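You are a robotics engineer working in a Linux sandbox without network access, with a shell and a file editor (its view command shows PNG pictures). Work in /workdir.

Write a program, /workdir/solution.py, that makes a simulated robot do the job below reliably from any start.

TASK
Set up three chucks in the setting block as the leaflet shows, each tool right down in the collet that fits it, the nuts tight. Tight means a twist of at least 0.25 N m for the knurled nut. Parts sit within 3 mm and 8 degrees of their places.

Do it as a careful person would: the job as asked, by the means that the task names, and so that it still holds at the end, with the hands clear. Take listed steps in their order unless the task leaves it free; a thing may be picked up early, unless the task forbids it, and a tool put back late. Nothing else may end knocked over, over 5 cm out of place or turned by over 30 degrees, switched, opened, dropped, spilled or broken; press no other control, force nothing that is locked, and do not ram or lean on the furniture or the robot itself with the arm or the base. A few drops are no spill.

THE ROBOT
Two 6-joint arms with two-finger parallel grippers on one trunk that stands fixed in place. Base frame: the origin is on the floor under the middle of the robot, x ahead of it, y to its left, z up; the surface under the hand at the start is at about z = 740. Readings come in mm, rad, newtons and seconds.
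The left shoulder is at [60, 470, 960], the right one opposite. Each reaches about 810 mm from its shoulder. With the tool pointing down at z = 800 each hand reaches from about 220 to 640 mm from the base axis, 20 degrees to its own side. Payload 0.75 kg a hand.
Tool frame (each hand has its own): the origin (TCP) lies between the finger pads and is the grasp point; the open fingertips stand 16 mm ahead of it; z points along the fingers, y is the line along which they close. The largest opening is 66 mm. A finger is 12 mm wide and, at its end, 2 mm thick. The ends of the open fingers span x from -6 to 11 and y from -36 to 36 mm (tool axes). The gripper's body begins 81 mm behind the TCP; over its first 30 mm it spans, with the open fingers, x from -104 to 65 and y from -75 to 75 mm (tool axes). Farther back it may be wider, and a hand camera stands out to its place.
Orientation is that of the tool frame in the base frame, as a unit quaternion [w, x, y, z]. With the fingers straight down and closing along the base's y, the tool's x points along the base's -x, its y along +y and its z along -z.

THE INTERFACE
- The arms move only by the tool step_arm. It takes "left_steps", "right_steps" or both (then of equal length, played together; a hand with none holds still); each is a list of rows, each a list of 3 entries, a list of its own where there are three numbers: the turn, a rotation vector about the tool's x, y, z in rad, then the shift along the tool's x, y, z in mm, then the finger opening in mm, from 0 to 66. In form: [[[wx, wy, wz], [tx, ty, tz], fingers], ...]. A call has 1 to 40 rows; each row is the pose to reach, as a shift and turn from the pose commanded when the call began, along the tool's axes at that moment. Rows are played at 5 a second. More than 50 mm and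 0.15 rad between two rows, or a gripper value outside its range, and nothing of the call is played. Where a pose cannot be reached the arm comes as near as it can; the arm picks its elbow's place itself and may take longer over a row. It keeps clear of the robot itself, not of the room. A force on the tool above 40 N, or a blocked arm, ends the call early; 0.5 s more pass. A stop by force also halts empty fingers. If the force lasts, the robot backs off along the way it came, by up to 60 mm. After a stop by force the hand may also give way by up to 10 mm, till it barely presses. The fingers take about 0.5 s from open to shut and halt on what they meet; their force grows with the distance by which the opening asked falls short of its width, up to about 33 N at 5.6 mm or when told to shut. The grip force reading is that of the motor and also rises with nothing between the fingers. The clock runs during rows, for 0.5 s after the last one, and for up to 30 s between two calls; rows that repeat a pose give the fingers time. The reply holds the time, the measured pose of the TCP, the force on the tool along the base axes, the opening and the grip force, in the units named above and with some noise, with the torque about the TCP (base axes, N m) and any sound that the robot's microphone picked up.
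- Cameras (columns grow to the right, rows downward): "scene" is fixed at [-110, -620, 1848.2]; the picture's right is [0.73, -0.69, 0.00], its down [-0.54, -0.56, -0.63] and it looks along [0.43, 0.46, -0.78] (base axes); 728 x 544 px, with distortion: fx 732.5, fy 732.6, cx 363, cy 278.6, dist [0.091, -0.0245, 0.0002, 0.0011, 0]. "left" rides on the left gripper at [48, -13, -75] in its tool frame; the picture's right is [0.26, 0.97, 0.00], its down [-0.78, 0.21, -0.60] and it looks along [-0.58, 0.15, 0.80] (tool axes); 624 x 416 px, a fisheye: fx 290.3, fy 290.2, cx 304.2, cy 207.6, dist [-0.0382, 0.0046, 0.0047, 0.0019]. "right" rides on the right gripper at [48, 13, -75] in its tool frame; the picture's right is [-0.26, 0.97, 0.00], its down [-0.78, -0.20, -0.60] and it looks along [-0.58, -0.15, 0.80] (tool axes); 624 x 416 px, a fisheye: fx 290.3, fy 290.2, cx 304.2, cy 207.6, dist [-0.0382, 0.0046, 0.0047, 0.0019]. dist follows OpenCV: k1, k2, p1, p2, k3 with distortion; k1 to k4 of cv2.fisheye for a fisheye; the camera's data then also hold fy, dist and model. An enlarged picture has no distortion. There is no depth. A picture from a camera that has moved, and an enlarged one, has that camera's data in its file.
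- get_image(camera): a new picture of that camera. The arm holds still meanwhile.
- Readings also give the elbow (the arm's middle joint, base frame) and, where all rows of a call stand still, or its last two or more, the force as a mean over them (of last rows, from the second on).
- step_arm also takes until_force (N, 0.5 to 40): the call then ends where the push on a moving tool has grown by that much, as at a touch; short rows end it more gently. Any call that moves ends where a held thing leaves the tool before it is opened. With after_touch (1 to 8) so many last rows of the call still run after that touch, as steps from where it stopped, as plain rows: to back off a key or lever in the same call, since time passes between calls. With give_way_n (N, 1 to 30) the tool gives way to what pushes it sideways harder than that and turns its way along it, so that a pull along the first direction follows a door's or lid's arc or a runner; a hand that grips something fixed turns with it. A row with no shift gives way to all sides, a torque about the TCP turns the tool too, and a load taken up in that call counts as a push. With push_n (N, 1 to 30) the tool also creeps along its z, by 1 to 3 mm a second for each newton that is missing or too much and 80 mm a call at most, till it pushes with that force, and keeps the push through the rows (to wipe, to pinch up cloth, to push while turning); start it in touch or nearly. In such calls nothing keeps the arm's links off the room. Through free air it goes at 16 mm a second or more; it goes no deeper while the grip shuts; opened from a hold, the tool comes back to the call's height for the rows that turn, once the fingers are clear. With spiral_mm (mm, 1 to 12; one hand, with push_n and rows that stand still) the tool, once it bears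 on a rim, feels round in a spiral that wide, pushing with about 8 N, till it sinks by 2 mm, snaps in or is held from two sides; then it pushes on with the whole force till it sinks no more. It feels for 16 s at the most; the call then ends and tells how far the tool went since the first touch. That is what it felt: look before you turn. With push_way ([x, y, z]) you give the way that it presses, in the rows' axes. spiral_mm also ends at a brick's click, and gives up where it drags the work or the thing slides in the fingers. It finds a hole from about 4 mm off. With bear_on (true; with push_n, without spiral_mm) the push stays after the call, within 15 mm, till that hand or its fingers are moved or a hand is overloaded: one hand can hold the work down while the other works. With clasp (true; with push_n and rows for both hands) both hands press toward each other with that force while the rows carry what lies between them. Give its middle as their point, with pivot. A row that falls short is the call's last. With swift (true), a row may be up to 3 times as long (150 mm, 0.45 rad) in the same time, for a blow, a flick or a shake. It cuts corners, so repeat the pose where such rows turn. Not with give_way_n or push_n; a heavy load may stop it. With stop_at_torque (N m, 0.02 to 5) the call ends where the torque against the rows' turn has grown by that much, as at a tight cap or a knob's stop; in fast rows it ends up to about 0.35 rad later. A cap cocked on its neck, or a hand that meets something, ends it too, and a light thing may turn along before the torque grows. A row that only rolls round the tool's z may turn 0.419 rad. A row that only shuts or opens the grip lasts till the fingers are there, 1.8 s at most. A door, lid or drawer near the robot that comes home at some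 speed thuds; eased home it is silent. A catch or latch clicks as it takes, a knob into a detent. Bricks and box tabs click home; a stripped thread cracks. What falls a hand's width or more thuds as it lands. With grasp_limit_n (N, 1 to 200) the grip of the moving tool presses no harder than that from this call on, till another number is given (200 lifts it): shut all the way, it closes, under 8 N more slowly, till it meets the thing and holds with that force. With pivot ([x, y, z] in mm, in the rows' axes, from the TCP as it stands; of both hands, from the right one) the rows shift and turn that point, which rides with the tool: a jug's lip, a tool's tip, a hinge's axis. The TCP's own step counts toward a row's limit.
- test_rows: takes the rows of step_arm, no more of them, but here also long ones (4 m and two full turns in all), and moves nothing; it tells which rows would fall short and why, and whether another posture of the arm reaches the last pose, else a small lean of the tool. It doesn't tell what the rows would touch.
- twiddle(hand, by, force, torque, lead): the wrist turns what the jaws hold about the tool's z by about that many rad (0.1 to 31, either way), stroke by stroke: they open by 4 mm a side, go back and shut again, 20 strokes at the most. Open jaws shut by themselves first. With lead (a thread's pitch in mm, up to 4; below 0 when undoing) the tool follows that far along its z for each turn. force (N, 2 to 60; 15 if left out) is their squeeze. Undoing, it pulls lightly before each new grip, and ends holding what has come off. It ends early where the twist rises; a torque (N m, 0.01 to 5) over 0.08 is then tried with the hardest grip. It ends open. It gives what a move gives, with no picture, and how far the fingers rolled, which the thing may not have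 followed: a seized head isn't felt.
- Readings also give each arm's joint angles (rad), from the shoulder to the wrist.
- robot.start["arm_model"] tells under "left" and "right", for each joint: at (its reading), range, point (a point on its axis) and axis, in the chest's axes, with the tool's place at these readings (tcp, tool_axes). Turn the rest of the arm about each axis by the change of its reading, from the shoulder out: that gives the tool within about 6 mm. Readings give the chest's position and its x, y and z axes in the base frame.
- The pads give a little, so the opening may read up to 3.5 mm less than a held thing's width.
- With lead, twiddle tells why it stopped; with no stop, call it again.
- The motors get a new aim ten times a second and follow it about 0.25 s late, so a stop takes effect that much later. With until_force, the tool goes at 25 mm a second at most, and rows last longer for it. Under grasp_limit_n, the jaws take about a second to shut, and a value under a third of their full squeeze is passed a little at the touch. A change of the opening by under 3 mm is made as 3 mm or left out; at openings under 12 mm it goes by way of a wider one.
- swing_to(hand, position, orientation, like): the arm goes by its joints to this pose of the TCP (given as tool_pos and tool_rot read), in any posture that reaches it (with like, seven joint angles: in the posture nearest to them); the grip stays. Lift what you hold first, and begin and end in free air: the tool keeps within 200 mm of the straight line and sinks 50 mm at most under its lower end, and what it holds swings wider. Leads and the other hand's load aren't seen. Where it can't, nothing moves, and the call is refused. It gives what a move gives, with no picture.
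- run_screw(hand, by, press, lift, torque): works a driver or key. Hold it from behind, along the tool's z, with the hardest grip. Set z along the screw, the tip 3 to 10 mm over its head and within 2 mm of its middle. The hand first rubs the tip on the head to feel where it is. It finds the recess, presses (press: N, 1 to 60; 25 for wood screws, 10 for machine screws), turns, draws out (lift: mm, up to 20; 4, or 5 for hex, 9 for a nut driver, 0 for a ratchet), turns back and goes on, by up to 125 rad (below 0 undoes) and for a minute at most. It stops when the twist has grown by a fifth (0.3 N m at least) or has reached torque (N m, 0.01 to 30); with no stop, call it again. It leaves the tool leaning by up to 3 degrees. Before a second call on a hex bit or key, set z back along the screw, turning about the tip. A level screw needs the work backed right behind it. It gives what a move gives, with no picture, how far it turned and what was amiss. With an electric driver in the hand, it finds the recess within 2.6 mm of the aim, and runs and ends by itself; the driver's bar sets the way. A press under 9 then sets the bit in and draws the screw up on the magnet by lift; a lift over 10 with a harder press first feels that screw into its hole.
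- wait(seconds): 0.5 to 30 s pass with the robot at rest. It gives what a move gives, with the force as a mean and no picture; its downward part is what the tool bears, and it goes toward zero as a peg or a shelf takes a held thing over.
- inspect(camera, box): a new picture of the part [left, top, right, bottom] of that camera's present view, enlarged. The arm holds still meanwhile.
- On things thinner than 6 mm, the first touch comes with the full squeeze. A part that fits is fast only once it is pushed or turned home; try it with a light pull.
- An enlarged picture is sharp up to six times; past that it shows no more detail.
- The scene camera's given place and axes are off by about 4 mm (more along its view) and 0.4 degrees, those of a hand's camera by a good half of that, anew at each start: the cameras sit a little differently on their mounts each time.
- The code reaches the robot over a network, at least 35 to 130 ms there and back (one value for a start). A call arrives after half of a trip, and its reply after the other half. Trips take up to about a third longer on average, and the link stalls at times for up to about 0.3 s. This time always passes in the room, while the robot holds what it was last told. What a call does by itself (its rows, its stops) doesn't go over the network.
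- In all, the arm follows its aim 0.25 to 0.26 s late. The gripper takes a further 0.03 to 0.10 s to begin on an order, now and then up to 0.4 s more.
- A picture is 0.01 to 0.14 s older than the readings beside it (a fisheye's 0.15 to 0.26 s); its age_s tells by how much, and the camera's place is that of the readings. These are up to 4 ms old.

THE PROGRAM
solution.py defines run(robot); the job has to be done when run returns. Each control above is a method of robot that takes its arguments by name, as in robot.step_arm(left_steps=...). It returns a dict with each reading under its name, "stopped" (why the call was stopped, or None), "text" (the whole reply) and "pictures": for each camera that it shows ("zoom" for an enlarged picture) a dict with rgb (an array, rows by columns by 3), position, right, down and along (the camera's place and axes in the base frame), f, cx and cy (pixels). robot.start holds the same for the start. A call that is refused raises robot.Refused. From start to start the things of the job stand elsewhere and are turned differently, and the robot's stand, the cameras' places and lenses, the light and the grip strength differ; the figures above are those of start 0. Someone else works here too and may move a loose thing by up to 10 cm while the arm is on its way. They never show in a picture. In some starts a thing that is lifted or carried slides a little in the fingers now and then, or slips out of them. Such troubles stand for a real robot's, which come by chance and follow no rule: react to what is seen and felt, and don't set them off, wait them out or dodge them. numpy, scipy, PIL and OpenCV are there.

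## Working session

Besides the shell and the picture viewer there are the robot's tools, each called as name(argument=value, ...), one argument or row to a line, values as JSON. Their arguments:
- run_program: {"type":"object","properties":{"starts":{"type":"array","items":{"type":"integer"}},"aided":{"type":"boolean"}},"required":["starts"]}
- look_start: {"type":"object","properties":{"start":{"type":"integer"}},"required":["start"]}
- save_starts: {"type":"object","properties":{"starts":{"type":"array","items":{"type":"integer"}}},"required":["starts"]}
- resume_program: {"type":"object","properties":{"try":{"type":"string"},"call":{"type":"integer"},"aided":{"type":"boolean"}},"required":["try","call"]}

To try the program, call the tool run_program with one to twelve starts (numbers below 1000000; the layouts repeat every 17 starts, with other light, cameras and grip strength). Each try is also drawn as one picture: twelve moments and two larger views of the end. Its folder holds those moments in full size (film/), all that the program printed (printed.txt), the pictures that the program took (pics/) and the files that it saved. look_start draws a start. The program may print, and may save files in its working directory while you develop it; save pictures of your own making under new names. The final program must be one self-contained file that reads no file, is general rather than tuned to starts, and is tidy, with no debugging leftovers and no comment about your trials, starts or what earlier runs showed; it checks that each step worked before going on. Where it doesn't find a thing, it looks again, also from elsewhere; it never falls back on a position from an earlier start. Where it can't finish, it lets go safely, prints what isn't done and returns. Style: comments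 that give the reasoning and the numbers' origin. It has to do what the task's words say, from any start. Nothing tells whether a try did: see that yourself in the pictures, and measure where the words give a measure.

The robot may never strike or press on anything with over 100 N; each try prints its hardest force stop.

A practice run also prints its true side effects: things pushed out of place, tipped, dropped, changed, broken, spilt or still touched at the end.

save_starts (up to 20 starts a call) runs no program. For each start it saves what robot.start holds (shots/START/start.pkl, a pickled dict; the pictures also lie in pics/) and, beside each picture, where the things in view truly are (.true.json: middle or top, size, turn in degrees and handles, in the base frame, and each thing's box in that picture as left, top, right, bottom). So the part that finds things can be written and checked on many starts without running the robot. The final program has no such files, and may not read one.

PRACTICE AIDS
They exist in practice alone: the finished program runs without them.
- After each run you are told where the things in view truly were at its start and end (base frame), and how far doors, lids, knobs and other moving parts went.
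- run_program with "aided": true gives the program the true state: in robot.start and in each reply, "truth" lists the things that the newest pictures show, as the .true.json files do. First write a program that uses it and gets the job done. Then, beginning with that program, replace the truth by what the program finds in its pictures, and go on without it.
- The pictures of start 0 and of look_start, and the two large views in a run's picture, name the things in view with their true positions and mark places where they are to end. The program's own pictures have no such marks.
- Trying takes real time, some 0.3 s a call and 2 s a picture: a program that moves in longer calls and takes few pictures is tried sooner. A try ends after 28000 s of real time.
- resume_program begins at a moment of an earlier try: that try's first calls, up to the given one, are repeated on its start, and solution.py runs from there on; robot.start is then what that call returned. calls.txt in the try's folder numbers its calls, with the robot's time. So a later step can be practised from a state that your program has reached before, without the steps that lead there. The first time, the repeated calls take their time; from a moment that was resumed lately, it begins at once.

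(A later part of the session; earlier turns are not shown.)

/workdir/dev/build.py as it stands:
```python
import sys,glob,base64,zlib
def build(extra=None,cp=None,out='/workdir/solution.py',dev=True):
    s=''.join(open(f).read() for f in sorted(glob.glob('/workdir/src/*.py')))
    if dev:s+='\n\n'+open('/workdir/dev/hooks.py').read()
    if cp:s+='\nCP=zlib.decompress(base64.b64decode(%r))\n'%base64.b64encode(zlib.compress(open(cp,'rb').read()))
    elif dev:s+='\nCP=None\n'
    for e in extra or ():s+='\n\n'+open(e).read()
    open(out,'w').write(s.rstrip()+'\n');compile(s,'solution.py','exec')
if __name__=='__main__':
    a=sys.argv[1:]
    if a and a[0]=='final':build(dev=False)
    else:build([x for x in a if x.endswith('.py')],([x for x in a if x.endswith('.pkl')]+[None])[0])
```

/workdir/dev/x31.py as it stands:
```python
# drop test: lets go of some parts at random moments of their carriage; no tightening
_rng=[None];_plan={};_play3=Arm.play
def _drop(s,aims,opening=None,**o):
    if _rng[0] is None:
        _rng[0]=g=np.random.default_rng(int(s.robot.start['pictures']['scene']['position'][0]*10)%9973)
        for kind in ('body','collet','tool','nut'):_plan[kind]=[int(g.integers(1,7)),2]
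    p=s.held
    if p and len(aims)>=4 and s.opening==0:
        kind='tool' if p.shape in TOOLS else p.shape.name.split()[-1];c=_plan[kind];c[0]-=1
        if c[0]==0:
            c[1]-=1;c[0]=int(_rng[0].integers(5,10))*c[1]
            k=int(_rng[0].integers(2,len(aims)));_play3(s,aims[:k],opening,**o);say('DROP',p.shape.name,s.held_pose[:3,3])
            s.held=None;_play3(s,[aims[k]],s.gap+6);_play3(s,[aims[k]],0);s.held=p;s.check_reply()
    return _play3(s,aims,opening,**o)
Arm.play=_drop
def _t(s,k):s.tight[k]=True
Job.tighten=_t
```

```bash
cd /workdir; cat src/i_work.py src/j_screw.py; cat dev/hooks.py; cat dev/ev.sh
```

```text
# How a part goes into its place.
#   height: of its foot above the socket's floor, once it is there
#   short:  it is let go this far above that; below 0 it is aimed deeper, to be sure that it bears
#   depth:  how far above that aim it meets the rim
#   safe:   within this of the aim it is so far in that it can't topple
#   push:   the most that it is pushed with (N); from about 11 N on it would slide in the fingers
#   slack:  how far above its height it may be measured afterwards
Seat = namedtuple("Seat", "height short depth safe push slack")
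# A collet's last 6 mm are left to its weight: the fingers would meet the body's rim.
SEATS = [Seat(0, 0, 31, 22, 6, 2.5), Seat(40, 6, 20, 13, 6, 3.5), Seat(40, 0, 40, 24, 6, 2.2),
         Seat(61.5, -4, 10.5, 7, 4, 2.2)]
ON_BENCH, IN_TOOL_BLOCK = Seat(0, -5, 14, 17, 2, 0), Seat(0, -2, 30, 20, 5, 0)


class Handling(Workplace):
    """Picks parts up, carries them and puts them into their places."""

    DETOUR = 8.0          # the cost of setting a part down for another grasp

    def goal_costs(self, arm, part, hold, goal, rise):
        """The cost of each grasp at the goal, where round parts may be turned at will and a body by half turns."""
        cost = 1.5 * self.bench.awkwardness(arm.side, goal @ hold.grasps, hold.opening, rise, [part])
        if part.yaw_known:
            return np.minimum(cost, np.roll(cost, len(hold.HEADINGS) // 2, 1))
        return cost.min(1, keepdims=True)

    def best_grasp(self, part, hold, goal, rise):
        """The arm and the grasp that suit both the part's place and its goal."""
        found, tools = [], part.pose @ hold.grasps
        for arm in self.arms:
            cost = self.bench.awkwardness(arm.side, tools, hold.opening, hold.rise)
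            # A grasp that doesn't suit the goal still serves to set the part down elsewhere.
            cost += np.minimum(self.goal_costs(arm, part, hold, goal, rise), self.DETOUR)
            for miss in self.misses:
                # After a miss, come from another side: the camera then has another view.
                alike = (tools[..., :3, :3] * miss[:3, :3]).sum((-1, -2)) > 2.8
                cost += 3 * (alike & (length(tools[..., :3, 3] - miss[:3, 3]) < 30))
            found.append((cost.min(), arm, hold.grasps.reshape(-1, 4, 4)[cost.argmin()]))
        cost, arm, grasp = min(found, key=lambda f: f[0])
        say("grasp", part.shape.name, part.middle, arm.side, "cost %.1f tilt %.0f" % (cost, np.arccos(-grasp[2, 2]) / DEG))
        if not np.isfinite(cost):
            part.lost = True
            self.cramped.append(part.middle)
            raise Trouble("no hand can take the " + part.shape.name)
        return arm, grasp

    def hover(self, part, hold, goal, rise):
        """Bring an open hand over the part and see just where it is; returns the arm and the tool's pose to grip at."""
        for _ in range(3):
            arm, grasp = self.best_grasp(part, hold, goal, rise)
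            planned, known = part.pose, part.yaw_known
            self.park(but=arm)
            self.bench.travel(arm, backward(arm.side, shifted(planned @ grasp, hold.rise * UP)), hold.opening)
            picture = self.locate(arm, part, 12)
            if picture is None:
                part.lost = True
                self.misses.append(planned @ grasp)
                raise Trouble("the %s is not where it was" % part.shape.name)
            if part.shape in COLLETS and part.upright:
                self.check_bore(picture, part)
            # A body's flats show only from near by, and they may call for another grasp.
            if part.yaw_known == known and length(difference(part.pose, planned)[3:]) < 0.2:
                return arm, part.pose @ grasp
        raise Trouble("the %s's flats are not clear" % part.shape.name)

    def check_bore(self, picture, collet):
        bore = bore_of(picture, collet)
        say("bore", bore, collet.shape.bore, unit(picture.eye - collet.middle)[2])
        others = [t for shape in COLLETS for t in self.spares(shape) if t is not collet]
        for other in others:
            if abs(bore - other.shape.bore) < 0.5:
                collet.shape, other.shape = other.shape, collet.shape
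                raise Trouble("this is the " + collet.shape.name)

    def pick(self, part, goal, rise):
        """Take a part with a grasp that suits its goal, and lift it; returns the arm."""
        hold = (HOLDS if part.upright else LYING_HOLDS)[part.shape]
        arm, tool = self.hover(part, hold, goal, rise)
        # It counts as a miss until the part is up.
        self.misses.append(tool)
        if length((tool - arm.pose)[:2, 3]) > 4:
            arm.glide(arm.line(shifted(tool, hold.rise * UP)), speed=60)
        arm.glide(arm.line(tool), speed=60)
        before = part.middle
        self.locate(arm, part, 3)
        tool = shifted(tool, part.middle - before)
        if length((tool - arm.pose)[:3, 3]) > 2.5:
            arm.reach(tool, 2.5)
        arm.grip(0)
        say("gap", arm.gap, arm.squeeze)
        if not -4.5 < arm.gap - hold.width < 2:
            part.lost = True
            raise Trouble("the fingers did not close on the " + part.shape.name)
        part.in_hand, arm.held = inverse(arm.pose) @ part.pose, part
        self.look_in_hand(arm, fresh=True)
        part.home = part.pose
        arm.rise(rise - 20 if self.on_block(part) else hold.rise)
        if self.look_in_hand(arm) is None or hold.slide(part) > 10:
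            raise Trouble("the %s has slid in the fingers" % part.shape.name)
        self.misses.pop()
        return arm

    def best_turn(self, arm, goal, rise):
        """The cost of the goal for the held part, and the goal turned about its axis as suits the hand."""
        part = arm.held
        goals = goal @ frame(spin(2, np.array([0, np.pi]) if part.shape is BODY else Hold.HEADINGS))
        cost = self.bench.awkwardness(arm.side, arm.holding_at(goals), HOLDS[part.shape].opening, rise)
        return cost.min(), goals[cost.argmin()]

    def free_spots(self, radius, arms):
        """A few bare spots on the bench, apart from each other, that suit the arms."""
        spots = np.c_[grid(320, 20, np.eye(2)) + (400, 0), np.full(1024, TABLE)]
        # The bench reaches at least as far forward as anything has stood on it.
        front = min(thing.middle[0] for thing in self.first_things)
        spots = spots[(spots[:, 0] > max(270, front + 15)) & (spots[:, 0] < 500)]
        disc = grid(radius, 9)[length(grid(radius, 9)) < radius + 3]
        spots = spots[self.bench.clearance(frame(p=spots + 10 * UP), disc) > 5]
        # Both hands are most at ease some 480 mm from their shoulders.
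        order = sum((length((spots - SHOULDER[arm.side])[:, :2]) - 480) ** 2 for arm in arms)
        found = []
        while len(found) < 6 and np.isfinite(order).any():
            found.append(spots[order.argmin()])
            order[length(spots - found[-1]) < 55] = np.inf
        return found

    def relay(self, arm, goal, rise):
        """Set the held part on a free spot from which a better grasp leads to the goal."""
        part, bench, hold = arm.held, self.bench, HOLDS[arm.held.shape]
        there = {a: self.goal_costs(a, part, hold, goal, rise) for a in self.arms}
        taker, found = min(self.arms, key=lambda a: there[a].min()), []
        for spot in self.free_spots(max(45, part.shape.height / 2 + 10), (arm, taker)):
            poses = frame(spin(2, Hold.HEADINGS), spot)
            if part.shape not in TOOLS:
                here = {a: bench.awkwardness(a.side, poses[0] @ hold.grasps, hold.opening, hold.rise) for a in self.arms}
                cost = bench.awkwardness(arm.side, arm.holding_at(poses), hold.opening, hold.rise) + [
                    min((np.roll(here[a], -k, 1) + there[a]).min() for a in self.arms) for k in range(len(poses))]
                found.append((cost.min(), poses[cost.argmin()]))
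            if lean_of(part.home) > 30 * DEG:
                # If this grasp can't stand it up, lay it down, the pads upright, with its foot away from the taker.
                roll = np.arctan2(part.in_hand[1, 0], part.in_hand[1, 1])
                poses = np.concatenate([poses @ part.shape.lying @ frame(spin(2, roll + a)) for a in (0, np.pi)])
                cost = (bench.awkwardness(arm.side, arm.holding_at(poses), hold.opening, hold.rise)
                        + 20 + 5 * poses[:, :2, 2] @ unit((spot - SHOULDER[taker.side])[:2]))
                found.append((cost.min(), poses[cost.argmin()]))
        cost, pose = min(found, key=lambda f: f[0], default=(np.inf, None))
        if not np.isfinite(cost):
            raise Trouble("no free spot to regrip the " + part.shape.name)
        say("relay", cost, pose[:3, 3], yaw_of(pose) / DEG, lean_of(pose) / DEG)
        self.set_down(arm, pose, ON_BENCH)

    def set_down(self, arm, pose, seat):
        part = arm.held
        self.insert(arm, pose, seat, [])
        part.pose = shifted(pose, (part.pose - pose)[:3, 3] * [1, 1, 0])

    def clear_height(self, goal, seat, onto):
        """How far above its aim a part's foot is clear of all that it goes into or over."""
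        tops = [t.pose[2, 3] + t.shape.height - goal[2, 3] for t in onto]
        return max([seat.depth] + tops)

    def insert(self, arm, pose, seat, onto):
        """Put the held part at a pose and let go. onto: the things there, to aim by."""
        part, goal = arm.held, shifted(pose, seat.short * UP)
        clear, aim, blocked = self.clear_height(goal, seat, onto), goal, 0
        miss = difference(arm.held_pose, goal)
        if length(miss[:2]) > 8 or length(miss[3:]) > 0.2:
            self.bench.travel(arm, backward(arm.side, arm.holding_at(shifted(goal, (clear + 30) * UP))))
            self.look_in_hand(arm)
        # A nut stops for a look above the tool, and again above the thread.
        heights = ([clear + 9] if clear > seat.depth + 10 else []) + [seat.depth + 9] * 8
        for tries, height in enumerate(heights):
            if tries or onto or arm.held_pose[2, 3] - goal[2, 3] > height:
                arm.glide(arm.line(arm.holding_at(shifted(aim, height * UP))), speed=30 if height < clear else 50)
            if onto:
                # If it has bounced off the rim three times, the flats may have been misread.
                part.yaw_known &= tries != 3
                picture = self.look_in_hand(arm, apply(goal, round_edges(24, seat.depth, 4)[:, 0]))
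                if picture is None:
                    raise Trouble("the %s is not seen in the fingers" % part.shape.name)
                aim = self.align(picture, onto, goal[:3, 3]) @ goal
            if height > seat.depth + 10:
                continue
            left = self.lower(arm, aim, seat)
            if left < seat.safe:
                self.let_go(arm)
                return
            blocked += left > seat.depth + 12
            if blocked == 2:
                break
            if onto and 2 < abs(seat.depth - left) < 12:
                # It stands on the rim, which tells what the picture could not: how far off it is.
                sight = arm.held_pose[:3, 3] - arm.eye.aimed().eye
                part.in_hand = inverse(arm.pose) @ shifted(arm.held_pose, sight * (seat.depth - left) / sight[2])
        raise Trouble("the %s does not go in" % part.shape.name)

    def lower(self, arm, goal, seat):
        """Lower the held part in short steps, pushing harder where it is held up; returns how far it stays above."""
        push, lowest, stalls = 0.0, np.inf, 0
        while True:
            left = arm.held_pose[2, 3] - goal[2, 3]
            say("  lower", difference(arm.held_pose, goal) * [1, 1, 1, 57, 57, 57], push, arm.reply[arm.side + "_wrist_force"])
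            if left < lowest - 1:
                push, lowest, stalls = min(max(push - 2, 0), 2), left, 0
            else:
                push, stalls = push + 1.5 * (left < seat.depth + 3), stalls + 1
            if left < 0.7 or push > seat.push or stalls > 7:
                return left
            step = arm.holding_at(shifted(goal, (left - 3) * UP))
            arm.follow([backward(arm.side, step)], free=False, push=push)
            if seat.depth + 3 < arm.held_pose[2, 3] - goal[2, 3] < left - 1.5:
                arm.learn_lag()

    def let_go(self, arm):
        """Ease off first: a hand that opens under load lurches down."""
        part = arm.held
        arm.relax()
        part.pose, part.in_hand, arm.held = arm.held_pose, None, None
        arm.grip(HOLDS[part.shape].opening)
        arm.rise(HOLDS[part.shape].rise)

    def put_in(self, part, pose, seat, onto):
        """Fetch a part and put it at a pose on the block; returns the arm, which waits above it."""
        goal = shifted(pose, seat.short * UP)
        rise = self.clear_height(goal, seat, onto) + 30
        for regrips in range(4):
            upright = part.upright
            arm = self.pick(part, goal, rise)
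            cost, turned = self.best_turn(arm, goal, rise)
            say("turn cost", cost)
            # A tool can't be stood on the bench; any other part that lay is stood up first.
            if cost < (15 if part.shape in TOOLS else 0 if not upright else 10 if regrips else 4):
                self.insert(arm, shifted(turned, -seat.short * UP), seat, onto)
                return arm
            self.relay(arm, goal, rise)
        raise Trouble("no grasp brings the %s to the block" % part.shape.name)

    def withdraw(self):
        """After trouble: put back what is held, and take the hands up out of the work."""
        for arm in self.arms:
            for _ in range(4):
                try:
                    self.back_out(arm)
                    break
                except Trouble as trouble:
                    print(trouble)

    def back_out(self, arm):
        part = arm.held
        if not part and arm.opening == 0 and arm.gap > 2.5:
            arm.grip(arm.gap + 10)
        if not (part and length((arm.held_pose - part.home)[:2, 3]) < 8):
            arm.leave()
        if part:
            raised = lean_of(part.home) < 30 * DEG and part.shape in TOOLS
            self.set_down(arm, part.home, IN_TOOL_BLOCK if raised else ON_BENCH)


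class Job(Handling):
    """Builds up the chucks, checks each part and tightens the nuts."""

    SETBACKS = 25             # it gives up after so many
    PITCH = 1.5
    TIGHT_HEIGHT = 57.3       # of a nut's foot above the socket's floor, about three turns down the thread
    STROKE_OPENING = 59.0
    TWIST = 0.3               # N m: over the 0.25 asked for, under the 0.35 or more at which the pads slip

    def __init__(self, robot):
        super().__init__(robot)
        self.tight = [False] * 3

    def seat(self, k, level):
        return shifted(self.socket(k), SEATS[level].height * UP)

    def fit_next(self, k):
        """Fit the next part of chuck k, and see that it is home."""
        stack = self.stacks[k]
        part, pose, seat = self.find(CHUCKS[k][len(stack)]), self.seat(k, len(stack)), SEATS[len(stack)]
        arm = self.put_in(part, pose, seat, [self.block] + stack)
        if not self.is_home(arm, part, pose, seat.slack):
            raise Trouble("the %s is not home" % part.shape.name)
        stack.append(part)

    def take_stock(self, k):
        """After trouble at chuck k: a part that slipped may have fallen into place, or the last one come out."""
        stack = self.stacks[k]
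        level = len(stack)
        for part in [t for t in self.bench.things if t.lost and t.shape in CHUCKS[k][level:level + 1]]:
            if length((part.pose - self.socket(k))[:2, 3]) < 25:
                if self.is_home(None, part, self.seat(k, level), SEATS[level].slack):
                    stack.append(part)
        # Under a part that is stuck half way, the last one is hidden and can't have come out.
        if len(stack) == level > 1 and not any(self.on_block(t) for shape in CHUCKS[k] for t in self.spares(shape)):
            if not self.is_home(None, stack[-1], self.seat(k, level - 1), SEATS[level - 1].slack + 1):
                print("T%d: the %s has come out" % (k + 1, stack.pop().shape.name))

    def is_home(self, arm, part, pose, slack):
        """Whether a part is seen at its seat, or within slack above it: by the hand that waits
        above it, or else in the clearest of up to three more views."""
        seat = standing(*pose[:3, 3], yaw_of(part.pose))
        other = min(self.arms, key=lambda a: length(pose[:3, 3] - SHOULDER[a.side]))
        views = (other for _ in self.views(other, Thing(part.shape, seat).middle, 3, (150, 190, 230)))
        best, part.lost = None, True
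        for arm in chain([arm] if arm else [], views):
            fit = self.look_on_block(arm, part, seat)
            if fit.share > 0.5 and not (best and best.share > fit.share):
                best, miss = fit, difference(fit.poses[0], seat)
                if -6.5 < miss[2] < slack and length(miss[:2]) < 3 and lean_of(fit.poses[0]) < 3 * DEG:
                    # A nut is gripped again, so its height matters.
                    part.pose, part.lost = shifted(seat, miss[2] * (part.shape is NUT) * UP), False
                    return True
        part.pose, part.lost = best.poses[0] if best else seat, not best
        return False

    def best_sweep(self, nut):
        """The arm, the tilt, the first heading and the length of the longest stroke, up to a quarter turn."""
        hold, found = HOLDS[NUT], []
        for arm in self.arms:
            costs = self.bench.awkwardness(arm.side, standing(*nut.pose[:3, 3]) @ hold.grasps, self.STROKE_OPENING, 0)
            for tilt, cost in zip(hold.tilts, costs):
                for k, first in enumerate(hold.HEADINGS):
                    run = np.roll(cost, -k - 1)[::-1][:19]
                    steps = np.argmax(np.r_[run, np.inf] > 4.5) - 1
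                    if steps > 1 and self.can_rise(arm, standing(*nut.pose[:3, 3]) @ hold.grasp(first, tilt)):
                        found.append((steps - run[:steps + 1].mean(), arm, tilt, first, steps * 5 * DEG))
        if not found:
            raise Trouble("no hand can turn the nut")
        return max(found, key=lambda f: f[0])[1:]

    @staticmethod
    def can_rise(arm, tool):
        return joint_room(backward(arm.side, shifted(tool, np.array([[20], [40]]) * UP))).min() > 0

    def screw(self, nut):
        """Turn a nut, stroke by stroke, until two strokes in a row are stopped by its twist.

        The block is too far off for a hand straight above it, which twiddle needs. So the
        tilted hand swings round the nut's axis instead. Returns the arm, which waits above.
        """
        hold = HOLDS[NUT]
        arm, tilt, first, span = self.best_sweep(nut)
        say("sweep", arm.side, tilt / DEG, first / DEG, span / DEG)

        def at(headings, rise=0.0):
            return shifted(standing(*nut.pose[:3, 3]) @ hold.grasp(headings, tilt), rise * UP)

        self.park(but=arm)
        self.bench.travel(arm, backward(arm.side, at(first, hold.rise)), self.STROKE_OPENING)
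        self.locate(arm, nut, 4)
        arm.glide(arm.line(at(first, hold.rise - 15)), speed=50)
        arm.glide(arm.line(at(first)), speed=50)
        self.locate(arm, nut, 2)
        turned, stops, twists = 0.0, 0, []
        while stops < 2 and turned < 9 * np.pi:
            if length((at(first) - arm.pose)[:3, 3]) > 3:
                arm.reach(at(first), 3)
            arm.grip(0)
            if abs(arm.gap - hold.width) > 4:
                raise Trouble("the fingers did not close on the nut")
            # Near the seat the strokes are short: fingers that slip for long work their way off the nut.
            stroke = min(span, 25 * DEG) if stops or turned > 6.3 * np.pi else span
            path = at(np.linspace(first, first - stroke, 20), np.linspace(0, -1, 20)[:, None])
            start = arm.pose
            stopped = arm.glide(backward(arm.side, path), speed=100, free=False, stop_at_torque=self.TWIST)
            made = -difference(arm.pose, start)[5]
            say("stroke %.0f" % (made / DEG), stopped, difference(arm.pose, at(first - made))[:3], arm.squeeze, arm.reply[arm.side + "_ft_torque"])
            # Where the pads slip before the stop comes, the twist that they leave tells it instead.
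            twists.append(arm.reply[arm.side + "_ft_torque"][2])
            slipping = len(twists) > 5 and twists[-1] - np.percentile(twists, 30) > self.TWIST - 0.02
            stops = (stops + 1 if made < 30 * DEG else 1) if stopped or slipping else 0
            turned += made
            nut.pose = shifted(nut.pose, -min(made, max(6.2 * np.pi - turned + made, 0)) / (2 * np.pi) * self.PITCH * UP)
            arm.grip(self.STROKE_OPENING)
            if not arm.aim_known:
                arm.swing(arm.joints)
            arm.glide(backward(arm.side, at(np.linspace(first - made, first, 20))), speed=150)
        say("turns", turned / 2 / np.pi)
        arm.rise(hold.rise)
        if stops < 2:
            raise Trouble("the nut does not come tight")
        return arm

    def tighten(self, k):
        nut, seat = self.stacks[k][-1], shifted(self.socket(k), self.TIGHT_HEIGHT * UP)
        # A nut that binds on its way would stand higher.
        self.tight[k] = self.is_home(self.screw(nut), nut, seat, 1.8)
        if not self.tight[k]:
            raise Trouble("the nut is not seen right down")

    def work(self):
        """The leaflet's steps: all bodies, all collets, all tools, then each nut."""
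        self.prepare()
        setbacks, unsure = 0, None
        while not all(self.tight):
            try:
                if unsure is not None:
                    self.take_stock(unsure)
                    unsure = None
                k = min(range(3), key=lambda k: (self.tight[k], min(len(self.stacks[k]), 3)))
                if len(self.stacks[k]) < 4:
                    self.fit_next(k)
                else:
                    self.tighten(k)
            except Trouble as trouble:
                print("T%d: %s" % (k + 1, trouble))
                if any(length((arm.pose - self.socket(k))[:2, 3]) < 120 for arm in self.arms):
                    unsure = k
                self.withdraw()
                setbacks += 1
                if setbacks == self.SETBACKS:
                    raise Hopeless("too much has gone wrong") from None

    def undone(self):
        return ["T%d: %s" % (k + 1, ", ".join([s.name for s in CHUCKS[k][len(self.stacks[k]):]] + ["tightening"]))
                for k in range(3) if not self.tight[k]]


def run(robot):
    job = Job(robot)
    try:
        job.work()
    except Exception as reason:       # whatever it is, the hands have to let go and clear the work
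        say(traceback.format_exc())
        print("Giving up:", reason)
        job.withdraw()
    try:
        job.park()
    except Trouble as trouble:
        print(trouble)
    print("Not done - " + "; ".join(job.undone()) if job.undone() else "All three chucks are set up and tight.")
# ---- dev hooks
import pickle, time, io, base64, zlib, traceback
np.set_printoptions(precision=2,suppress=True,linewidth=200)
_OUT=[None];_T0=time.time()
class Counted:
    def __init__(s,r,n=0):s._r=r;s.n=n;s.start=r.start;s.Refused=r.Refused;s.clock=0;s.truth=r.start.get('truth')
    def __getattr__(s,k):
        f=getattr(s._r,k)
        def g(**kw):
            s.n+=1;x=f(**kw);s.clock=x.get('clock',s.clock);s.truth=x.get('truth',s.truth);return x
        return g
R=[None]
def say(*a):
    if _OUT[0] is None:_OUT[0]=open('out.txt','w')
    print('[%d %.0f]'%(R[0].n,R[0].clock) if R[0] else '',*a,file=_OUT[0],flush=True)
def _consts():
    d={s.name:s for s in [BODY,NUT,BLOCK,TOOL_BLOCK,CHUCK_BLOCK]+COLLETS+TOOLS};return d
class _P(pickle.Pickler):
    def persistent_id(s,o):
        if isinstance(o,Counted):return 'robot'
        if isinstance(o,(Lathe,Slab)) and _consts().get(o.name) is o:return o.name
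        if isinstance(o,np.ndarray) and o.size>100000:return 'big'
        if isinstance(o,type) and globals().get(o.__name__) is o and o.__module__==Arm.__module__:return 'cls:'+o.__name__
        return None
    def reducer_override(s,o):
        if type(o).__module__==Arm.__module__ and not isinstance(o,type) and hasattr(o,'__dict__') and not callable(o):
            return object.__new__,(type(o),),o.__dict__
        return NotImplemented
class _U(pickle.Unpickler):
    def persistent_load(s,k):
        return R[0] if k=='robot' else None if k=='big' else globals()[k[4:]] if k.startswith('cls:') else _consts()[k]
def checkpoint(job,name):
    b=io.BytesIO();_P(b).dump((R[0].n if R[0] else 0,job));open('cp_%s.pkl'%name,'wb').write(b.getvalue());say('checkpoint',name)
def restore(data):
    n,job=_U(io.BytesIO(data)).load()
    if R[0]:R[0].n=n
    return job
def sketch(pic,fits,name,s=1):
    im=cv2.resize((255*(pic.rgb/255.)**.8).astype(np.uint8),None,fx=s,fy=s,interpolation=cv2.INTER_CUBIC)
    for f in fits:
        if not f.seen:continue
        E=apply(f.move@inverse(f.last_move),f.edges[0])
        for u,g in zip(pic.project(E),f.found):
            if np.abs(u).max()<3000:cv2.polylines(im,[(((u[1:4]+.5)*s-.5)*16).astype(np.int32)],False,(0,255,0) if g else (255,0,0),1,cv2.LINE_AA,4)
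    cv2.imwrite('s%03d_%s.jpg'%(R[0].n if R[0] else 0,name),im[...,::-1])
_imp=Fit.improve
def _improve(s,*a):
    s.last_move=s.move;return _imp(s,*a)
Fit.improve=_improve
LOG=[];PICS=[]
_play=Arm.play
def _play2(s,aims,opening=None,**o):
    r0=s.read.copy()
    try:return _play(s,aims,opening,**o)
    finally:_log(s,r0,aims)
def _log(s,r0,aims):
    x=s.reply['stopped']
    if x or s.reply.get('sound'):say('!!',x,s.reply.get('sound'))
    LOG.append(dict(n=R[0].n,t=R[0].clock,side=s.side,aim=s.aim.copy(),read=s.read.copy(),r0=r0,dir=s.direction.copy(),F=np.array(s.reply[s.side+'_wrist_force']),T=np.array(s.reply[s.side+'_ft_torque']),sq=s.squeeze,gap=s.gap,w=s.held.shape.weight if s.held else 0,stop=x,err=s.error.copy(),rows=len(aims),lag=s.expected_lag(s.read,s.direction),tag=TAG[0]))
TAG=['']
Arm.play=_play2
_dev=Camera.develop
def _dev2(s,data):
    p=_dev(s,data)
    if R[0]:
        J=JOB[0];th=[(t.shape.name,t.pose if t.in_hand is None else [a for a in J.arms if a.held is t][0].pose@t.in_hand,t.in_hand is not None) for t in J.bench.things] if J and hasattr(J,'bench') else []
        PICS.append(dict(n=R[0].n,cam=s.name,pose=p.pose.copy(),tool=s.arm.pose if s.arm else None,gap=s.arm.gap if s.arm else 0,things=th,key=(round(data['cx'],1),round(data['cy'],1),int(data['rgb'][::16,::16].sum())),tag=TAG[0]))
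    return p
Camera.develop=_dev2
JOB=[None]
_print=print
def print(*a,**k):
    _print(*a,**k)
    if not k and R[0]:say('PRINT',*a)
_init=Job.__init__
def _init2(s,r):_init(s,r);JOB[0]=s
Job.__init__=_init2
_run=run
def tr(*names):
    T=R[0].truth
    if not T:return
    T=T['things'] if isinstance(T,dict) else T
    return [(t['name'][:9],t['centre'],t['yaw'],t.get('tilt')) for t in T if any(n in t['name'] for n in names)]
def run(robot):
    R[0]=robot=Counted(robot)
    try:
        if 'main' in globals():
            JOB[0]=job=restore(CP) if CP else Job(robot);main(job)
        else:_run(robot)
    except Exception:say(traceback.format_exc())
    finally:pickle.dump(dict(log=LOG,pics=PICS),open('log.pkl','wb'));say('real',time.time()-_T0)
#!/bin/bash
# events of a try
grep "DROP\|PRINT\|close\|survey\|patch\|GONE\|relay\|Error\|real\|!! [^s]\|!! .*force on\|search.*(" $1/out.txt | sed 's/array//g; s/np.float64//g; s/np.True_/U/g; s/np.False_/L/g; s/(the readings.*//' | cut -c1-${2:-130}
```

```bash
cd /workdir; cp -r src /tmp/src_ctx9a; python3 dev/build.py dev/x31.py
```

```text
(no output)
```

run_program(
  starts=[45,46,47,48],
)

```text
start 45: the program ran to its end; ended at 1310 s after 434 calls; force stops 0; side effects: none; picture: runs/038_start45/film.png
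truly, at the start (base frame, mm): chuck body middle [479.0, -259.0, 773.0], turned 53.0 degrees; small collet middle [295.0, -70.0, 760.0], turned -122.0 degrees; edge finder middle [540.0, -355.0, 790.0], turned -104.0 degrees; chuck body middle [555.0, -29.0, 773.0], turned 114.0 degrees; medium collet middle [324.0, 9.0, 760.0], turned 91.0 degrees; reamer middle [487.0, -342.0, 794.0], turned -104.0 degrees; chuck body middle [504.0, 116.0, 773.0], turned -99.0 degrees; large collet middle [362.0, -64.0, 760.0], turned 158.0 degrees; test bar middle [594.0, -368.0, 788.0], turned -104.0 degrees; knurled nut middle [468.0, -135.0, 752.0], turned -114.0 degrees; knurled nut middle [321.0, -180.0, 752.0], turned 67.0 degrees; knurled nut middle [394.0, -259.0, 752.0], turned -78.0 degrees; tool block middle [540.0, -355.0, 757.0], turned -104.0 degrees; locator screw middle [458.0, -525.0, 767.0], turned -90.0 degrees; locking pin middle [400.0, 216.0, 764.0], turned -90.0 degrees; screw block middle [458.0, -525.0, 754.0], turned -90.0 degrees
truly, at the end (base frame, mm): chuck body middle [540.0, -160.0, 783.0], turned 91.0 degrees; small collet middle [295.0, -70.0, 760.0], turned -122.0 degrees; edge finder middle [540.0, -355.0, 790.0], turned -104.0 degrees; chuck body middle [540.0, -85.0, 783.0], turned 91.0 degrees; medium collet middle [324.0, 9.0, 760.0], turned 91.0 degrees; reamer middle [487.0, -342.0, 794.0], turned -104.0 degrees; chuck body middle [491.0, -23.0, 773.0], turned 110.0 degrees; large collet middle [362.0, -64.0, 760.0], turned 158.0 degrees; test bar middle [594.0, -368.0, 788.0], turned -104.0 degrees; knurled nut middle [468.0, -135.0, 752.0], turned -114.0 degrees; knurled nut middle [321.0, -180.0, 752.0], turned 67.0 degrees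; knurled nut middle [394.0, -259.0, 752.0], turned -78.0 degrees
T1: the chuck body slipped out of the fingers
T1: no hand can take the chuck body
T3: no hand can take the chuck body
T3: no hand can take the chuck body
T3: no hand can take the chuck body
T3: no hand can take the chuck body
T3: no hand can take the chuck body
T3: no hand can take the chuck body
T3: no hand can take the chuck body
T3: no hand can take the chuck body
T3: no hand can take the chuck body
T3: no hand can take the chuck body
T3: no hand can take the chuck body
T3: no hand can take the chuck body
T3: no hand can take the chuck body
T3: no hand can take the chuck body
T3: no hand can take the chuck body
T3: no hand can take the chuck body
T3: the chuck body slipped out of the fingers
T3: no hand can take the chuck body
T3: no hand can take the chuck body
T3: no hand can take the chuck body
T3: no hand can take the chuck body
T3: no hand can take the chuck body
T3: no hand can take the chuck body
Giving up: too much has gone wrong
Not done - T1: small collet, edge finder, knurled nut, tightening; T2: medium collet, reamer, knurled nut, tightening; T3: chuck body, large collet, test bar, knurled nut, tightening

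start 46: the program ran to its end; ended at 1720 s after 591 calls; force stops 0; side effects: none; picture: runs/038_start46/film.png
truly, at the start (base frame, mm): chuck body middle [587.0, 28.0, 773.0], turned 111.0 degrees; small collet middle [419.0, 4.0, 760.0], turned -167.0 degrees; edge finder middle [533.0, -259.0, 790.0], turned -89.0 degrees; chuck body middle [340.0, 45.0, 773.0], turned 98.0 degrees; medium collet middle [423.0, 145.0, 760.0], turned -85.0 degrees; reamer middle [478.0, -261.0, 794.0], turned -89.0 degrees; chuck body middle [514.0, 211.0, 773.0], turned -89.0 degrees; large collet middle [312.0, -179.0, 760.0], turned 22.0 degrees; test bar middle [588.0, -258.0, 788.0], turned -89.0 degrees; knurled nut middle [387.0, -96.0, 752.0], turned 153.0 degrees; knurled nut middle [338.0, -263.0, 752.0], turned -115.0 degrees; knurled nut middle [381.0, -362.0, 752.0], turned -11.0 degrees; locking pin middle [400.0, 266.0, 764.0], turned -90.0 degrees; tool block middle [533.0, -259.0, 757.0], turned -89.0 degrees; pin rest middle [400.0, 255.0, 752.0], turned -90.0 degrees; letter t type middle [367.0, 381.0, 767.0], turned -90.0 degrees
truly, at the end (base frame, mm): chuck body middle [540.0, -110.0, 783.0], turned 90.0 degrees; small collet middle [419.0, -1.0, 760.0], turned -178.0 degrees; edge finder middle [533.0, -259.0, 790.0], turned -89.0 degrees; chuck body middle [501.0, 12.0, 761.0], turned 159.0 degrees; medium collet middle [423.0, 145.0, 760.0], turned -85.0 degrees; reamer middle [478.0, -261.0, 794.0], turned -89.0 degrees; chuck body middle [540.0, -35.0, 783.0], turned -92.0 degrees; large collet middle [312.0, -179.0, 760.0], turned 22.0 degrees; test bar middle [588.0, -258.0, 788.0], turned -89.0 degrees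; knurled nut middle [387.0, -96.0, 752.0], turned 153.0 degrees; knurled nut middle [338.0, -263.0, 752.0], turned -115.0 degrees; knurled nut middle [381.0, -362.0, 752.0], turned -11.0 degrees
T2: the chuck body slipped out of the fingers
T2: the chuck body slipped out of the fingers
T2: the chuck body slipped out of the fingers
Giving up: no chuck body is in sight
Not done - T1: small collet, edge finder, knurled nut, tightening; T2: medium collet, reamer, knurled nut, tightening; T3: chuck body, large collet, test bar, knurled nut, tightening

start 47: the program ran to its end; ended at 1380 s after 541 calls; force stops 0; side effects: chuck collet on the floor; picture: runs/038_start47/film.png
truly, at the start (base frame, mm): chuck body middle [362.0, 194.0, 773.0], turned -77.0 degrees; small collet middle [525.0, 115.0, 760.0], turned -9.0 degrees; edge finder middle [538.0, -233.0, 790.0], turned -102.0 degrees; chuck body middle [570.0, 275.0, 773.0], turned 43.0 degrees; medium collet middle [315.0, 22.0, 760.0], turned 101.0 degrees; reamer middle [484.0, -221.0, 794.0], turned -102.0 degrees; chuck body middle [616.0, -40.0, 773.0], turned 153.0 degrees; large collet middle [393.0, 64.0, 760.0], turned 2.0 degrees; test bar middle [592.0, -244.0, 788.0], turned -102.0 degrees; knurled nut middle [395.0, -4.0, 752.0], turned -82.0 degrees; knurled nut middle [366.0, -98.0, 752.0], turned -113.0 degrees; knurled nut middle [374.0, -230.0, 752.0], turned 89.0 degrees; locking pin middle [400.0, 366.0, 764.0], turned -90.0 degrees; pin rest middle [400.0, 355.0, 752.0], turned -90.0 degrees; chuck block middle [525.0, 182.0, 755.0], turned -90.0 degrees; tool block middle [538.0, -233.0, 757.0], turned -102.0 degrees
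truly, at the end (base frame, mm): chuck body middle [540.0, -10.0, 783.0], turned -91.0 degrees; small collet middle [540.0, 64.0, 810.0], turned 21.0 degrees; edge finder middle [538.0, -233.0, 790.0], turned -102.0 degrees; chuck body middle [540.0, 65.0, 783.0], turned 90.0 degrees; reamer middle [484.0, -221.0, 794.0], turned -102.0 degrees; chuck body middle [540.0, -84.0, 783.0], turned 89.0 degrees; large collet middle [393.0, 64.0, 760.0], turned 2.0 degrees; test bar middle [592.0, -244.0, 788.0], turned -102.0 degrees; knurled nut middle [395.0, -4.0, 752.0], turned -82.0 degrees; knurled nut middle [366.0, -98.0, 752.0], turned -113.0 degrees; knurled nut middle [374.0, -230.0, 752.0], turned 89.0 degrees
T2: the chuck body slipped out of the fingers
T2: the medium collet slipped out of the fingers
Giving up: no medium collet is in sight
Not done - T1: edge finder, knurled nut, tightening; T2: medium collet, reamer, knurled nut, tightening; T3: large collet, test bar, knurled nut, tightening

start 48: the program ran to its end; ended at 1946 s after 762 calls; force stops 0; side effects: none; picture: runs/038_start48/film.png
truly, at the start (base frame, mm): chuck body middle [399.0, -151.0, 773.0], turned -22.0 degrees; small collet middle [325.0, 38.0, 760.0], turned 98.0 degrees; edge finder middle [517.0, -300.0, 790.0], turned -77.0 degrees; chuck body middle [574.0, -121.0, 773.0], turned 156.0 degrees; medium collet middle [271.0, -34.0, 760.0], turned 104.0 degrees; reamer middle [463.0, -312.0, 794.0], turned -77.0 degrees; chuck body middle [571.0, 13.0, 773.0], turned 10.0 degrees; large collet middle [385.0, 9.0, 760.0], turned 157.0 degrees; test bar middle [571.0, -288.0, 788.0], turned -77.0 degrees; knurled nut middle [312.0, -104.0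, 752.0], turned 9.0 degrees; knurled nut middle [277.0, -226.0, 752.0], turned -86.0 degrees; knurled nut middle [275.0, -340.0, 752.0], turned 151.0 degrees; chuck block middle [475.0, 82.0, 755.0], turned -90.0 degrees; locking pin middle [350.0, 266.0, 764.0], turned -90.0 degrees; pin rest middle [350.0, 255.0, 752.0], turned -90.0 degrees; tool block middle [517.0, -300.0, 757.0], turned -77.0 degrees
truly, at the end (base frame, mm): chuck body middle [490.0, -184.0, 783.0], turned 92.0 degrees; small collet middle [449.0, 37.0, 754.0], turned 11.0 degrees; edge finder middle [517.0, -300.0, 790.0], turned -77.0 degrees; chuck body middle [490.0, -110.0, 783.0], turned 89.0 degrees; medium collet middle [271.0, -34.0, 760.0], turned 104.0 degrees; reamer middle [463.0, -312.0, 794.0], turned -77.0 degrees; chuck body middle [490.0, -35.0, 783.0], turned 88.0 degrees; large collet middle [379.0, 7.0, 760.0], turned 153.0 degrees; test bar middle [571.0, -288.0, 788.0], turned -77.0 degrees; knurled nut middle [308.0, -100.0, 752.0], turned 14.0 degrees; knurled nut middle [277.0, -226.0, 752.0], turned -86.0 degrees; knurled nut middle [275.0, -340.0, 752.0], turned 151.0 degrees
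T2: the chuck body slipped out of the fingers
T3: the chuck body slipped out of the fingers
T1: the small collet slipped out of the fingers
T1: the small collet is not where it was
Giving up: no small collet is in sight
Not done - T1: small collet, edge finder, knurled nut, tightening; T2: medium collet, reamer, knurled nut, tightening; T3: large collet, test bar, knurled nut, tightening
```

```bash
cd /workdir; for s in 45 46; do echo == $s; dev/ev.sh runs/038_start$s 170 | head -60; done
```

```text
== 45
[48 101] survey [('tool blo', 549.0, -352.0), ('chuck bl', 533.0, 33.0), ('edge fin', 549.0, -352.0), ('reamer', 496.0, -340.0), ('test bar', 603.0, -366.0), ('knurled ',
[58 135] DROP chuck body [528.13  34.59 817.36]
[60 138] PRINT T1: the chuck body slipped out of the fingers
[66 146] patch [503. -17. 765.] 0.50991815
[68 175] close chuck body [499.68 -25.12 770.93] 180 94 117
[68 175] survey [('chuck bl', 533.0, 33.0), ('tool blo', 602.0, -364.0), ('chuck bo', 500.0, -25.0, 'lying')]
[68 175] PRINT T1: no hand can take the chuck body
[73 180] patch [501. -19. 765.] 0.5107538
[75 214] close chuck body [499.67 -24.99 770.99] 180 95 117
[75 214] survey [('chuck bl', 533.0, 33.0), ('tool blo', 602.0, -364.0), ('chuck bo', 500.0, -25.0, 'lying')]
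[148 300] PRINT T3: no hand can take the chuck body
[154 309] patch [499. -19. 765.] 0.5156631
[156 338] close chuck body [499.68 -25.11 770.74] 180 95 117
[156 338] survey [('chuck bl', 533.0, 33.0), ('tool blo', 601.0, -364.0), ('chuck bo', 500.0, -25.0, 'lying')]
[156 338] PRINT T3: no hand can take the chuck body
[161 344] patch [499. -19. 765.] 0.51804113
[163 372] close chuck body [499.8  -24.88 770.38] 180 96 117
[163 372] survey [('chuck bl', 533.0, 33.0), ('tool blo', 601.0, -364.0), ('chuck bo', 500.0, -25.0, 'lying')]
[163 372] PRINT T3: no hand can take the chuck body
[170 396] close chuck body [493.18 -28.38 772.32] 0 38 111
[172 401] close chuck body [509.01 -28.84 773.58] 0 32 127
[172 401] patch [499. -19. 765.] 0.5064171
[175 414] close chuck body [499.51 -25.27 771.18] 180 95 117
[175 414] survey [('chuck bl', 533.0, 33.0), ('tool blo', 602.0, -364.0), ('chuck bo', 500.0, -25.0, 'lying')]
[175 414] PRINT T3: no hand can take the chuck body
[180 420] patch [499. -19. 765.] 0.51599073
[182 448] close chuck body [499.75 -24.95 770.48] 180 95 117
[182 448] survey [('chuck bl', 533.0, 33.0), ('tool blo', 602.0, -364.0), ('chuck bo', 500.0, -25.0, 'lying')]
[182 448] PRINT T3: no hand can take the chuck body
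[187 454] patch [499. -19. 765.] 0.5153608
[189 482] close chuck body [499.68 -24.89 770.57] 180 97 117
[189 482] survey [('chuck bl', 533.0, 33.0), ('tool blo', 602.0, -364.0), ('chuck bo', 500.0, -25.0, 'lying')]
[189 482] PRINT T3: no hand can take the chuck body
[196 510] close reamer [ 507.89 -384.27  787.42] 0 10 75
[198 514] close reamer [ 511.04 -383.41  787.92] 0 17 82
[200 519] close reamer [ 497.14 -340.81  788.28] 0 53 75
[200 519] patch [499. -19. 765.] 0.50830644
[202 533] close chuck body [499.74 -25.14 770.81] 180 97 117
[202 533] survey [('chuck bl', 533.0, 33.0), ('tool blo', 602.0, -364.0), ('reamer', 497.0, -341.0), ('chuck bo', 500.0, -25.0, 'lying')]
[202 533] PRINT T3: no hand can take the chuck body
[209 563] close reamer [ 509.96 -384.8   787.99] 0 12 67
[211 567] close reamer [ 510.1  -383.43  787.59] 0 18 82
[213 572] close reamer [ 495.79 -341.89  791.09] 0 58 75
[213 572] patch [499. -19. 765.] 0.513493
[215 586] close chuck body [499.93 -24.9  770.52] 180 96 117
[215 586] survey [('chuck bl', 533.0, 33.0), ('tool blo', 602.0, -364.0), ('reamer', 496.0, -342.0), ('chuck bo', 500.0, -25.0, 'lying')]
[215 586] PRINT T3: no hand can take the chuck body
[222 615] close reamer [ 507.86 -384.8   788.59] 0 12 76
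[224 619] close reamer [ 510.79 -382.95  787.94] 0 17 82
[227 625] close reamer [ 496.93 -340.62  788.07] 0 50 75
[227 625] patch [499. -19. 765.] 0.51104945
[229 640] close chuck body [499.84 -24.91 770.24] 180 97 117
[229 640] survey [('chuck bl', 533.0, 33.0), ('tool blo', 602.0, -364.0), ('reamer', 497.0, -341.0), ('chuck bo', 500.0, -25.0, 'lying')]
[229 640] PRINT T3: no hand can take the chuck body
[236 669] close reamer [ 507.16 -384.84  788.09] 0 11 75
[238 674] close reamer [ 509.82 -383.61  787.64] 0 17 82
[241 680] close reamer [ 496.16 -341.64  789.73] 0 52 75
[241 680] patch [499. -19. 765.] 0.5054252
[243 694] close chuck body [499.54 -25.25 771.04] 180 97 117
[243 694] survey [('chuck bl', 533.0, 33.0), ('tool blo', 602.0, -364.0), ('reamer', 496.0, -342.0), ('chuck bo', 500.0, -25.0, 'lying')]
== 46
[52 110] survey [('tool blo', 527.0, -265.0), ('chuck bl', 546.0, 65.0), ('edge fin', 526.0, -265.0), ('reamer', 471.0, -266.0), ('test bar', 581.0, -264.0), ('knurled ',
[111 207] DROP chuck body [511.97 -74.22 844.58]
[113 210] PRINT T2: the chuck body slipped out of the fingers
[129 231] patch [441. -37. 765.] 0.50986004
[131 263] close chuck body [456.45  14.71 744.82] 106 43 99
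[134 269] close chuck body [454.71  -2.24 757.98] 93 41 101
[134 269] patch [449.  21. 765.] 0.46619704
[137 283] close chuck body [454.69  11.37 745.41] 94 34 88
[139 288] close chuck body [ 415.68 -118.76  850.18] 73 38 87
[139 288] patch [509. -19. 765.] 0.33918062
[142 308] close chuck body [463.28   4.24 749.28] 38 42 98
[144 313] close chuck body [ 428.93 -124.46  841.43] 38 45 122
[144 313] patch [401. -49. 765.] 0.33918062
[146 326] close chuck body [454.11   5.72 745.09] 111 47 103
[148 331] close chuck body [ 427.43 -128.41  839.31] 37 41 126
[148 331] patch [589.  -9. 765.] 0.33918062
[150 344] close chuck body [540.33 -25.03 768.65] 118 12 27
[152 349] close chuck body [532.98 -27.95 771.85] 91 22 58
[152 349] patch [529. 287. 765.] 0.33918062
[155 369] close chuck body [487.87 168.1  840.37] 154 29 101
[157 374] close chuck body [502.09 192.59 834.6 ] 118 49 123
[159 398] close chuck body [457.53  15.6  759.23] 74 93 124
[159 398] survey [('chuck bl', 546.0, 94.0), ('tool blo', 527.0, -265.0), ('chuck bo', 458.0, 16.0, 'lying')]
[169 410] relay 0.41746863225114017 [330. -10. 740.] 55.0 0.0
[196 458] DROP chuck body [463.41 -65.   807.16]
[198 460] PRINT T2: the chuck body slipped out of the fingers
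[208 488] close chuck body [462.55 -64.39 771.8 ] 0 97 116
[208 488] survey [('tool blo', 527.0, -265.0), ('chuck bl', 546.0, 94.0), ('chuck bo', 463.0, -64.0)]
[218 508] PRINT T2: the chuck body slipped out of the fingers
[227 518] patch [421.  11. 765.] 0.35851347
[229 551] close chuck body [424.41   6.42 740.86] 26 31 100
[232 557] close chuck body [397.08 -92.59 827.02] 75 38 114
[232 557] patch [505.   9. 765.] 0.3234493
[235 578] close chuck body [480.5  -68.05 792.64] 69 34 94
[237 582] close chuck body [492.66  -8.3  763.44] 91 28 83
[237 582] patch [407. -47. 765.] 0.3234493
[240 603] close chuck body [426.66   3.42 739.49] 25 27 88
[243 610] close chuck body [ 394.31 -110.69  837.2 ] 144 45 122
[243 610] patch [483. -93. 765.] 0.3234493
[246 628] close chuck body [506.87 -98.66 790.  ] 108 29 114
[248 633] close chuck body [489.58 -13.46 768.28] 146 43 110
[248 633] patch [507. -41. 765.] 0.3234493
[250 646] close chuck body [471.81 -93.69 810.91] 71 44 114
[252 651] close chuck body [492.38  -9.59 763.58] 99 33 76
[252 651] patch [425.  95. 765.] 0.3234493
[255 670] close chuck body [421.13   0.88 761.01] 162 31 109
[257 675] close chuck body [403.16 -67.38 818.33] 86 53 114
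[259 704] close chuck body [689.99 348.52 760.86] 74 17 127
[262 709] close chuck body [697.99 341.29 760.09] 74 30 123
[281 757] close chuck body [ 319.8  -272.97  772.77] 0 28 101
[283 762] close chuck body [ 317.93 -259.73  772.66] 0 38 117
[294 786] close chuck body [372.01 273.1  773.38] 0 18 99
[296 790] close chuck body [393.76 271.01 773.29] 0 24 123
[314 851] close chuck body [683.14 222.68 760.46] 75 27 119
[317 856] close chuck body [674.06 232.03 761.2 ] 76 38 133
[347 988] survey [('tool blo', 527.0, -265.0), ('chuck bl', 546.0, 94.0)]
[395 1080] close chuck body [690.03 350.49 760.79] 74 21 127
[398 1084] close chuck body [699.32 340.7  759.98] 75 32 123
[419 1147] close chuck body [ 324.15 -270.89  772.98] 0 49 101
[421 1153] close chuck body [ 318.06 -260.16  772.24] 0 48 115
```

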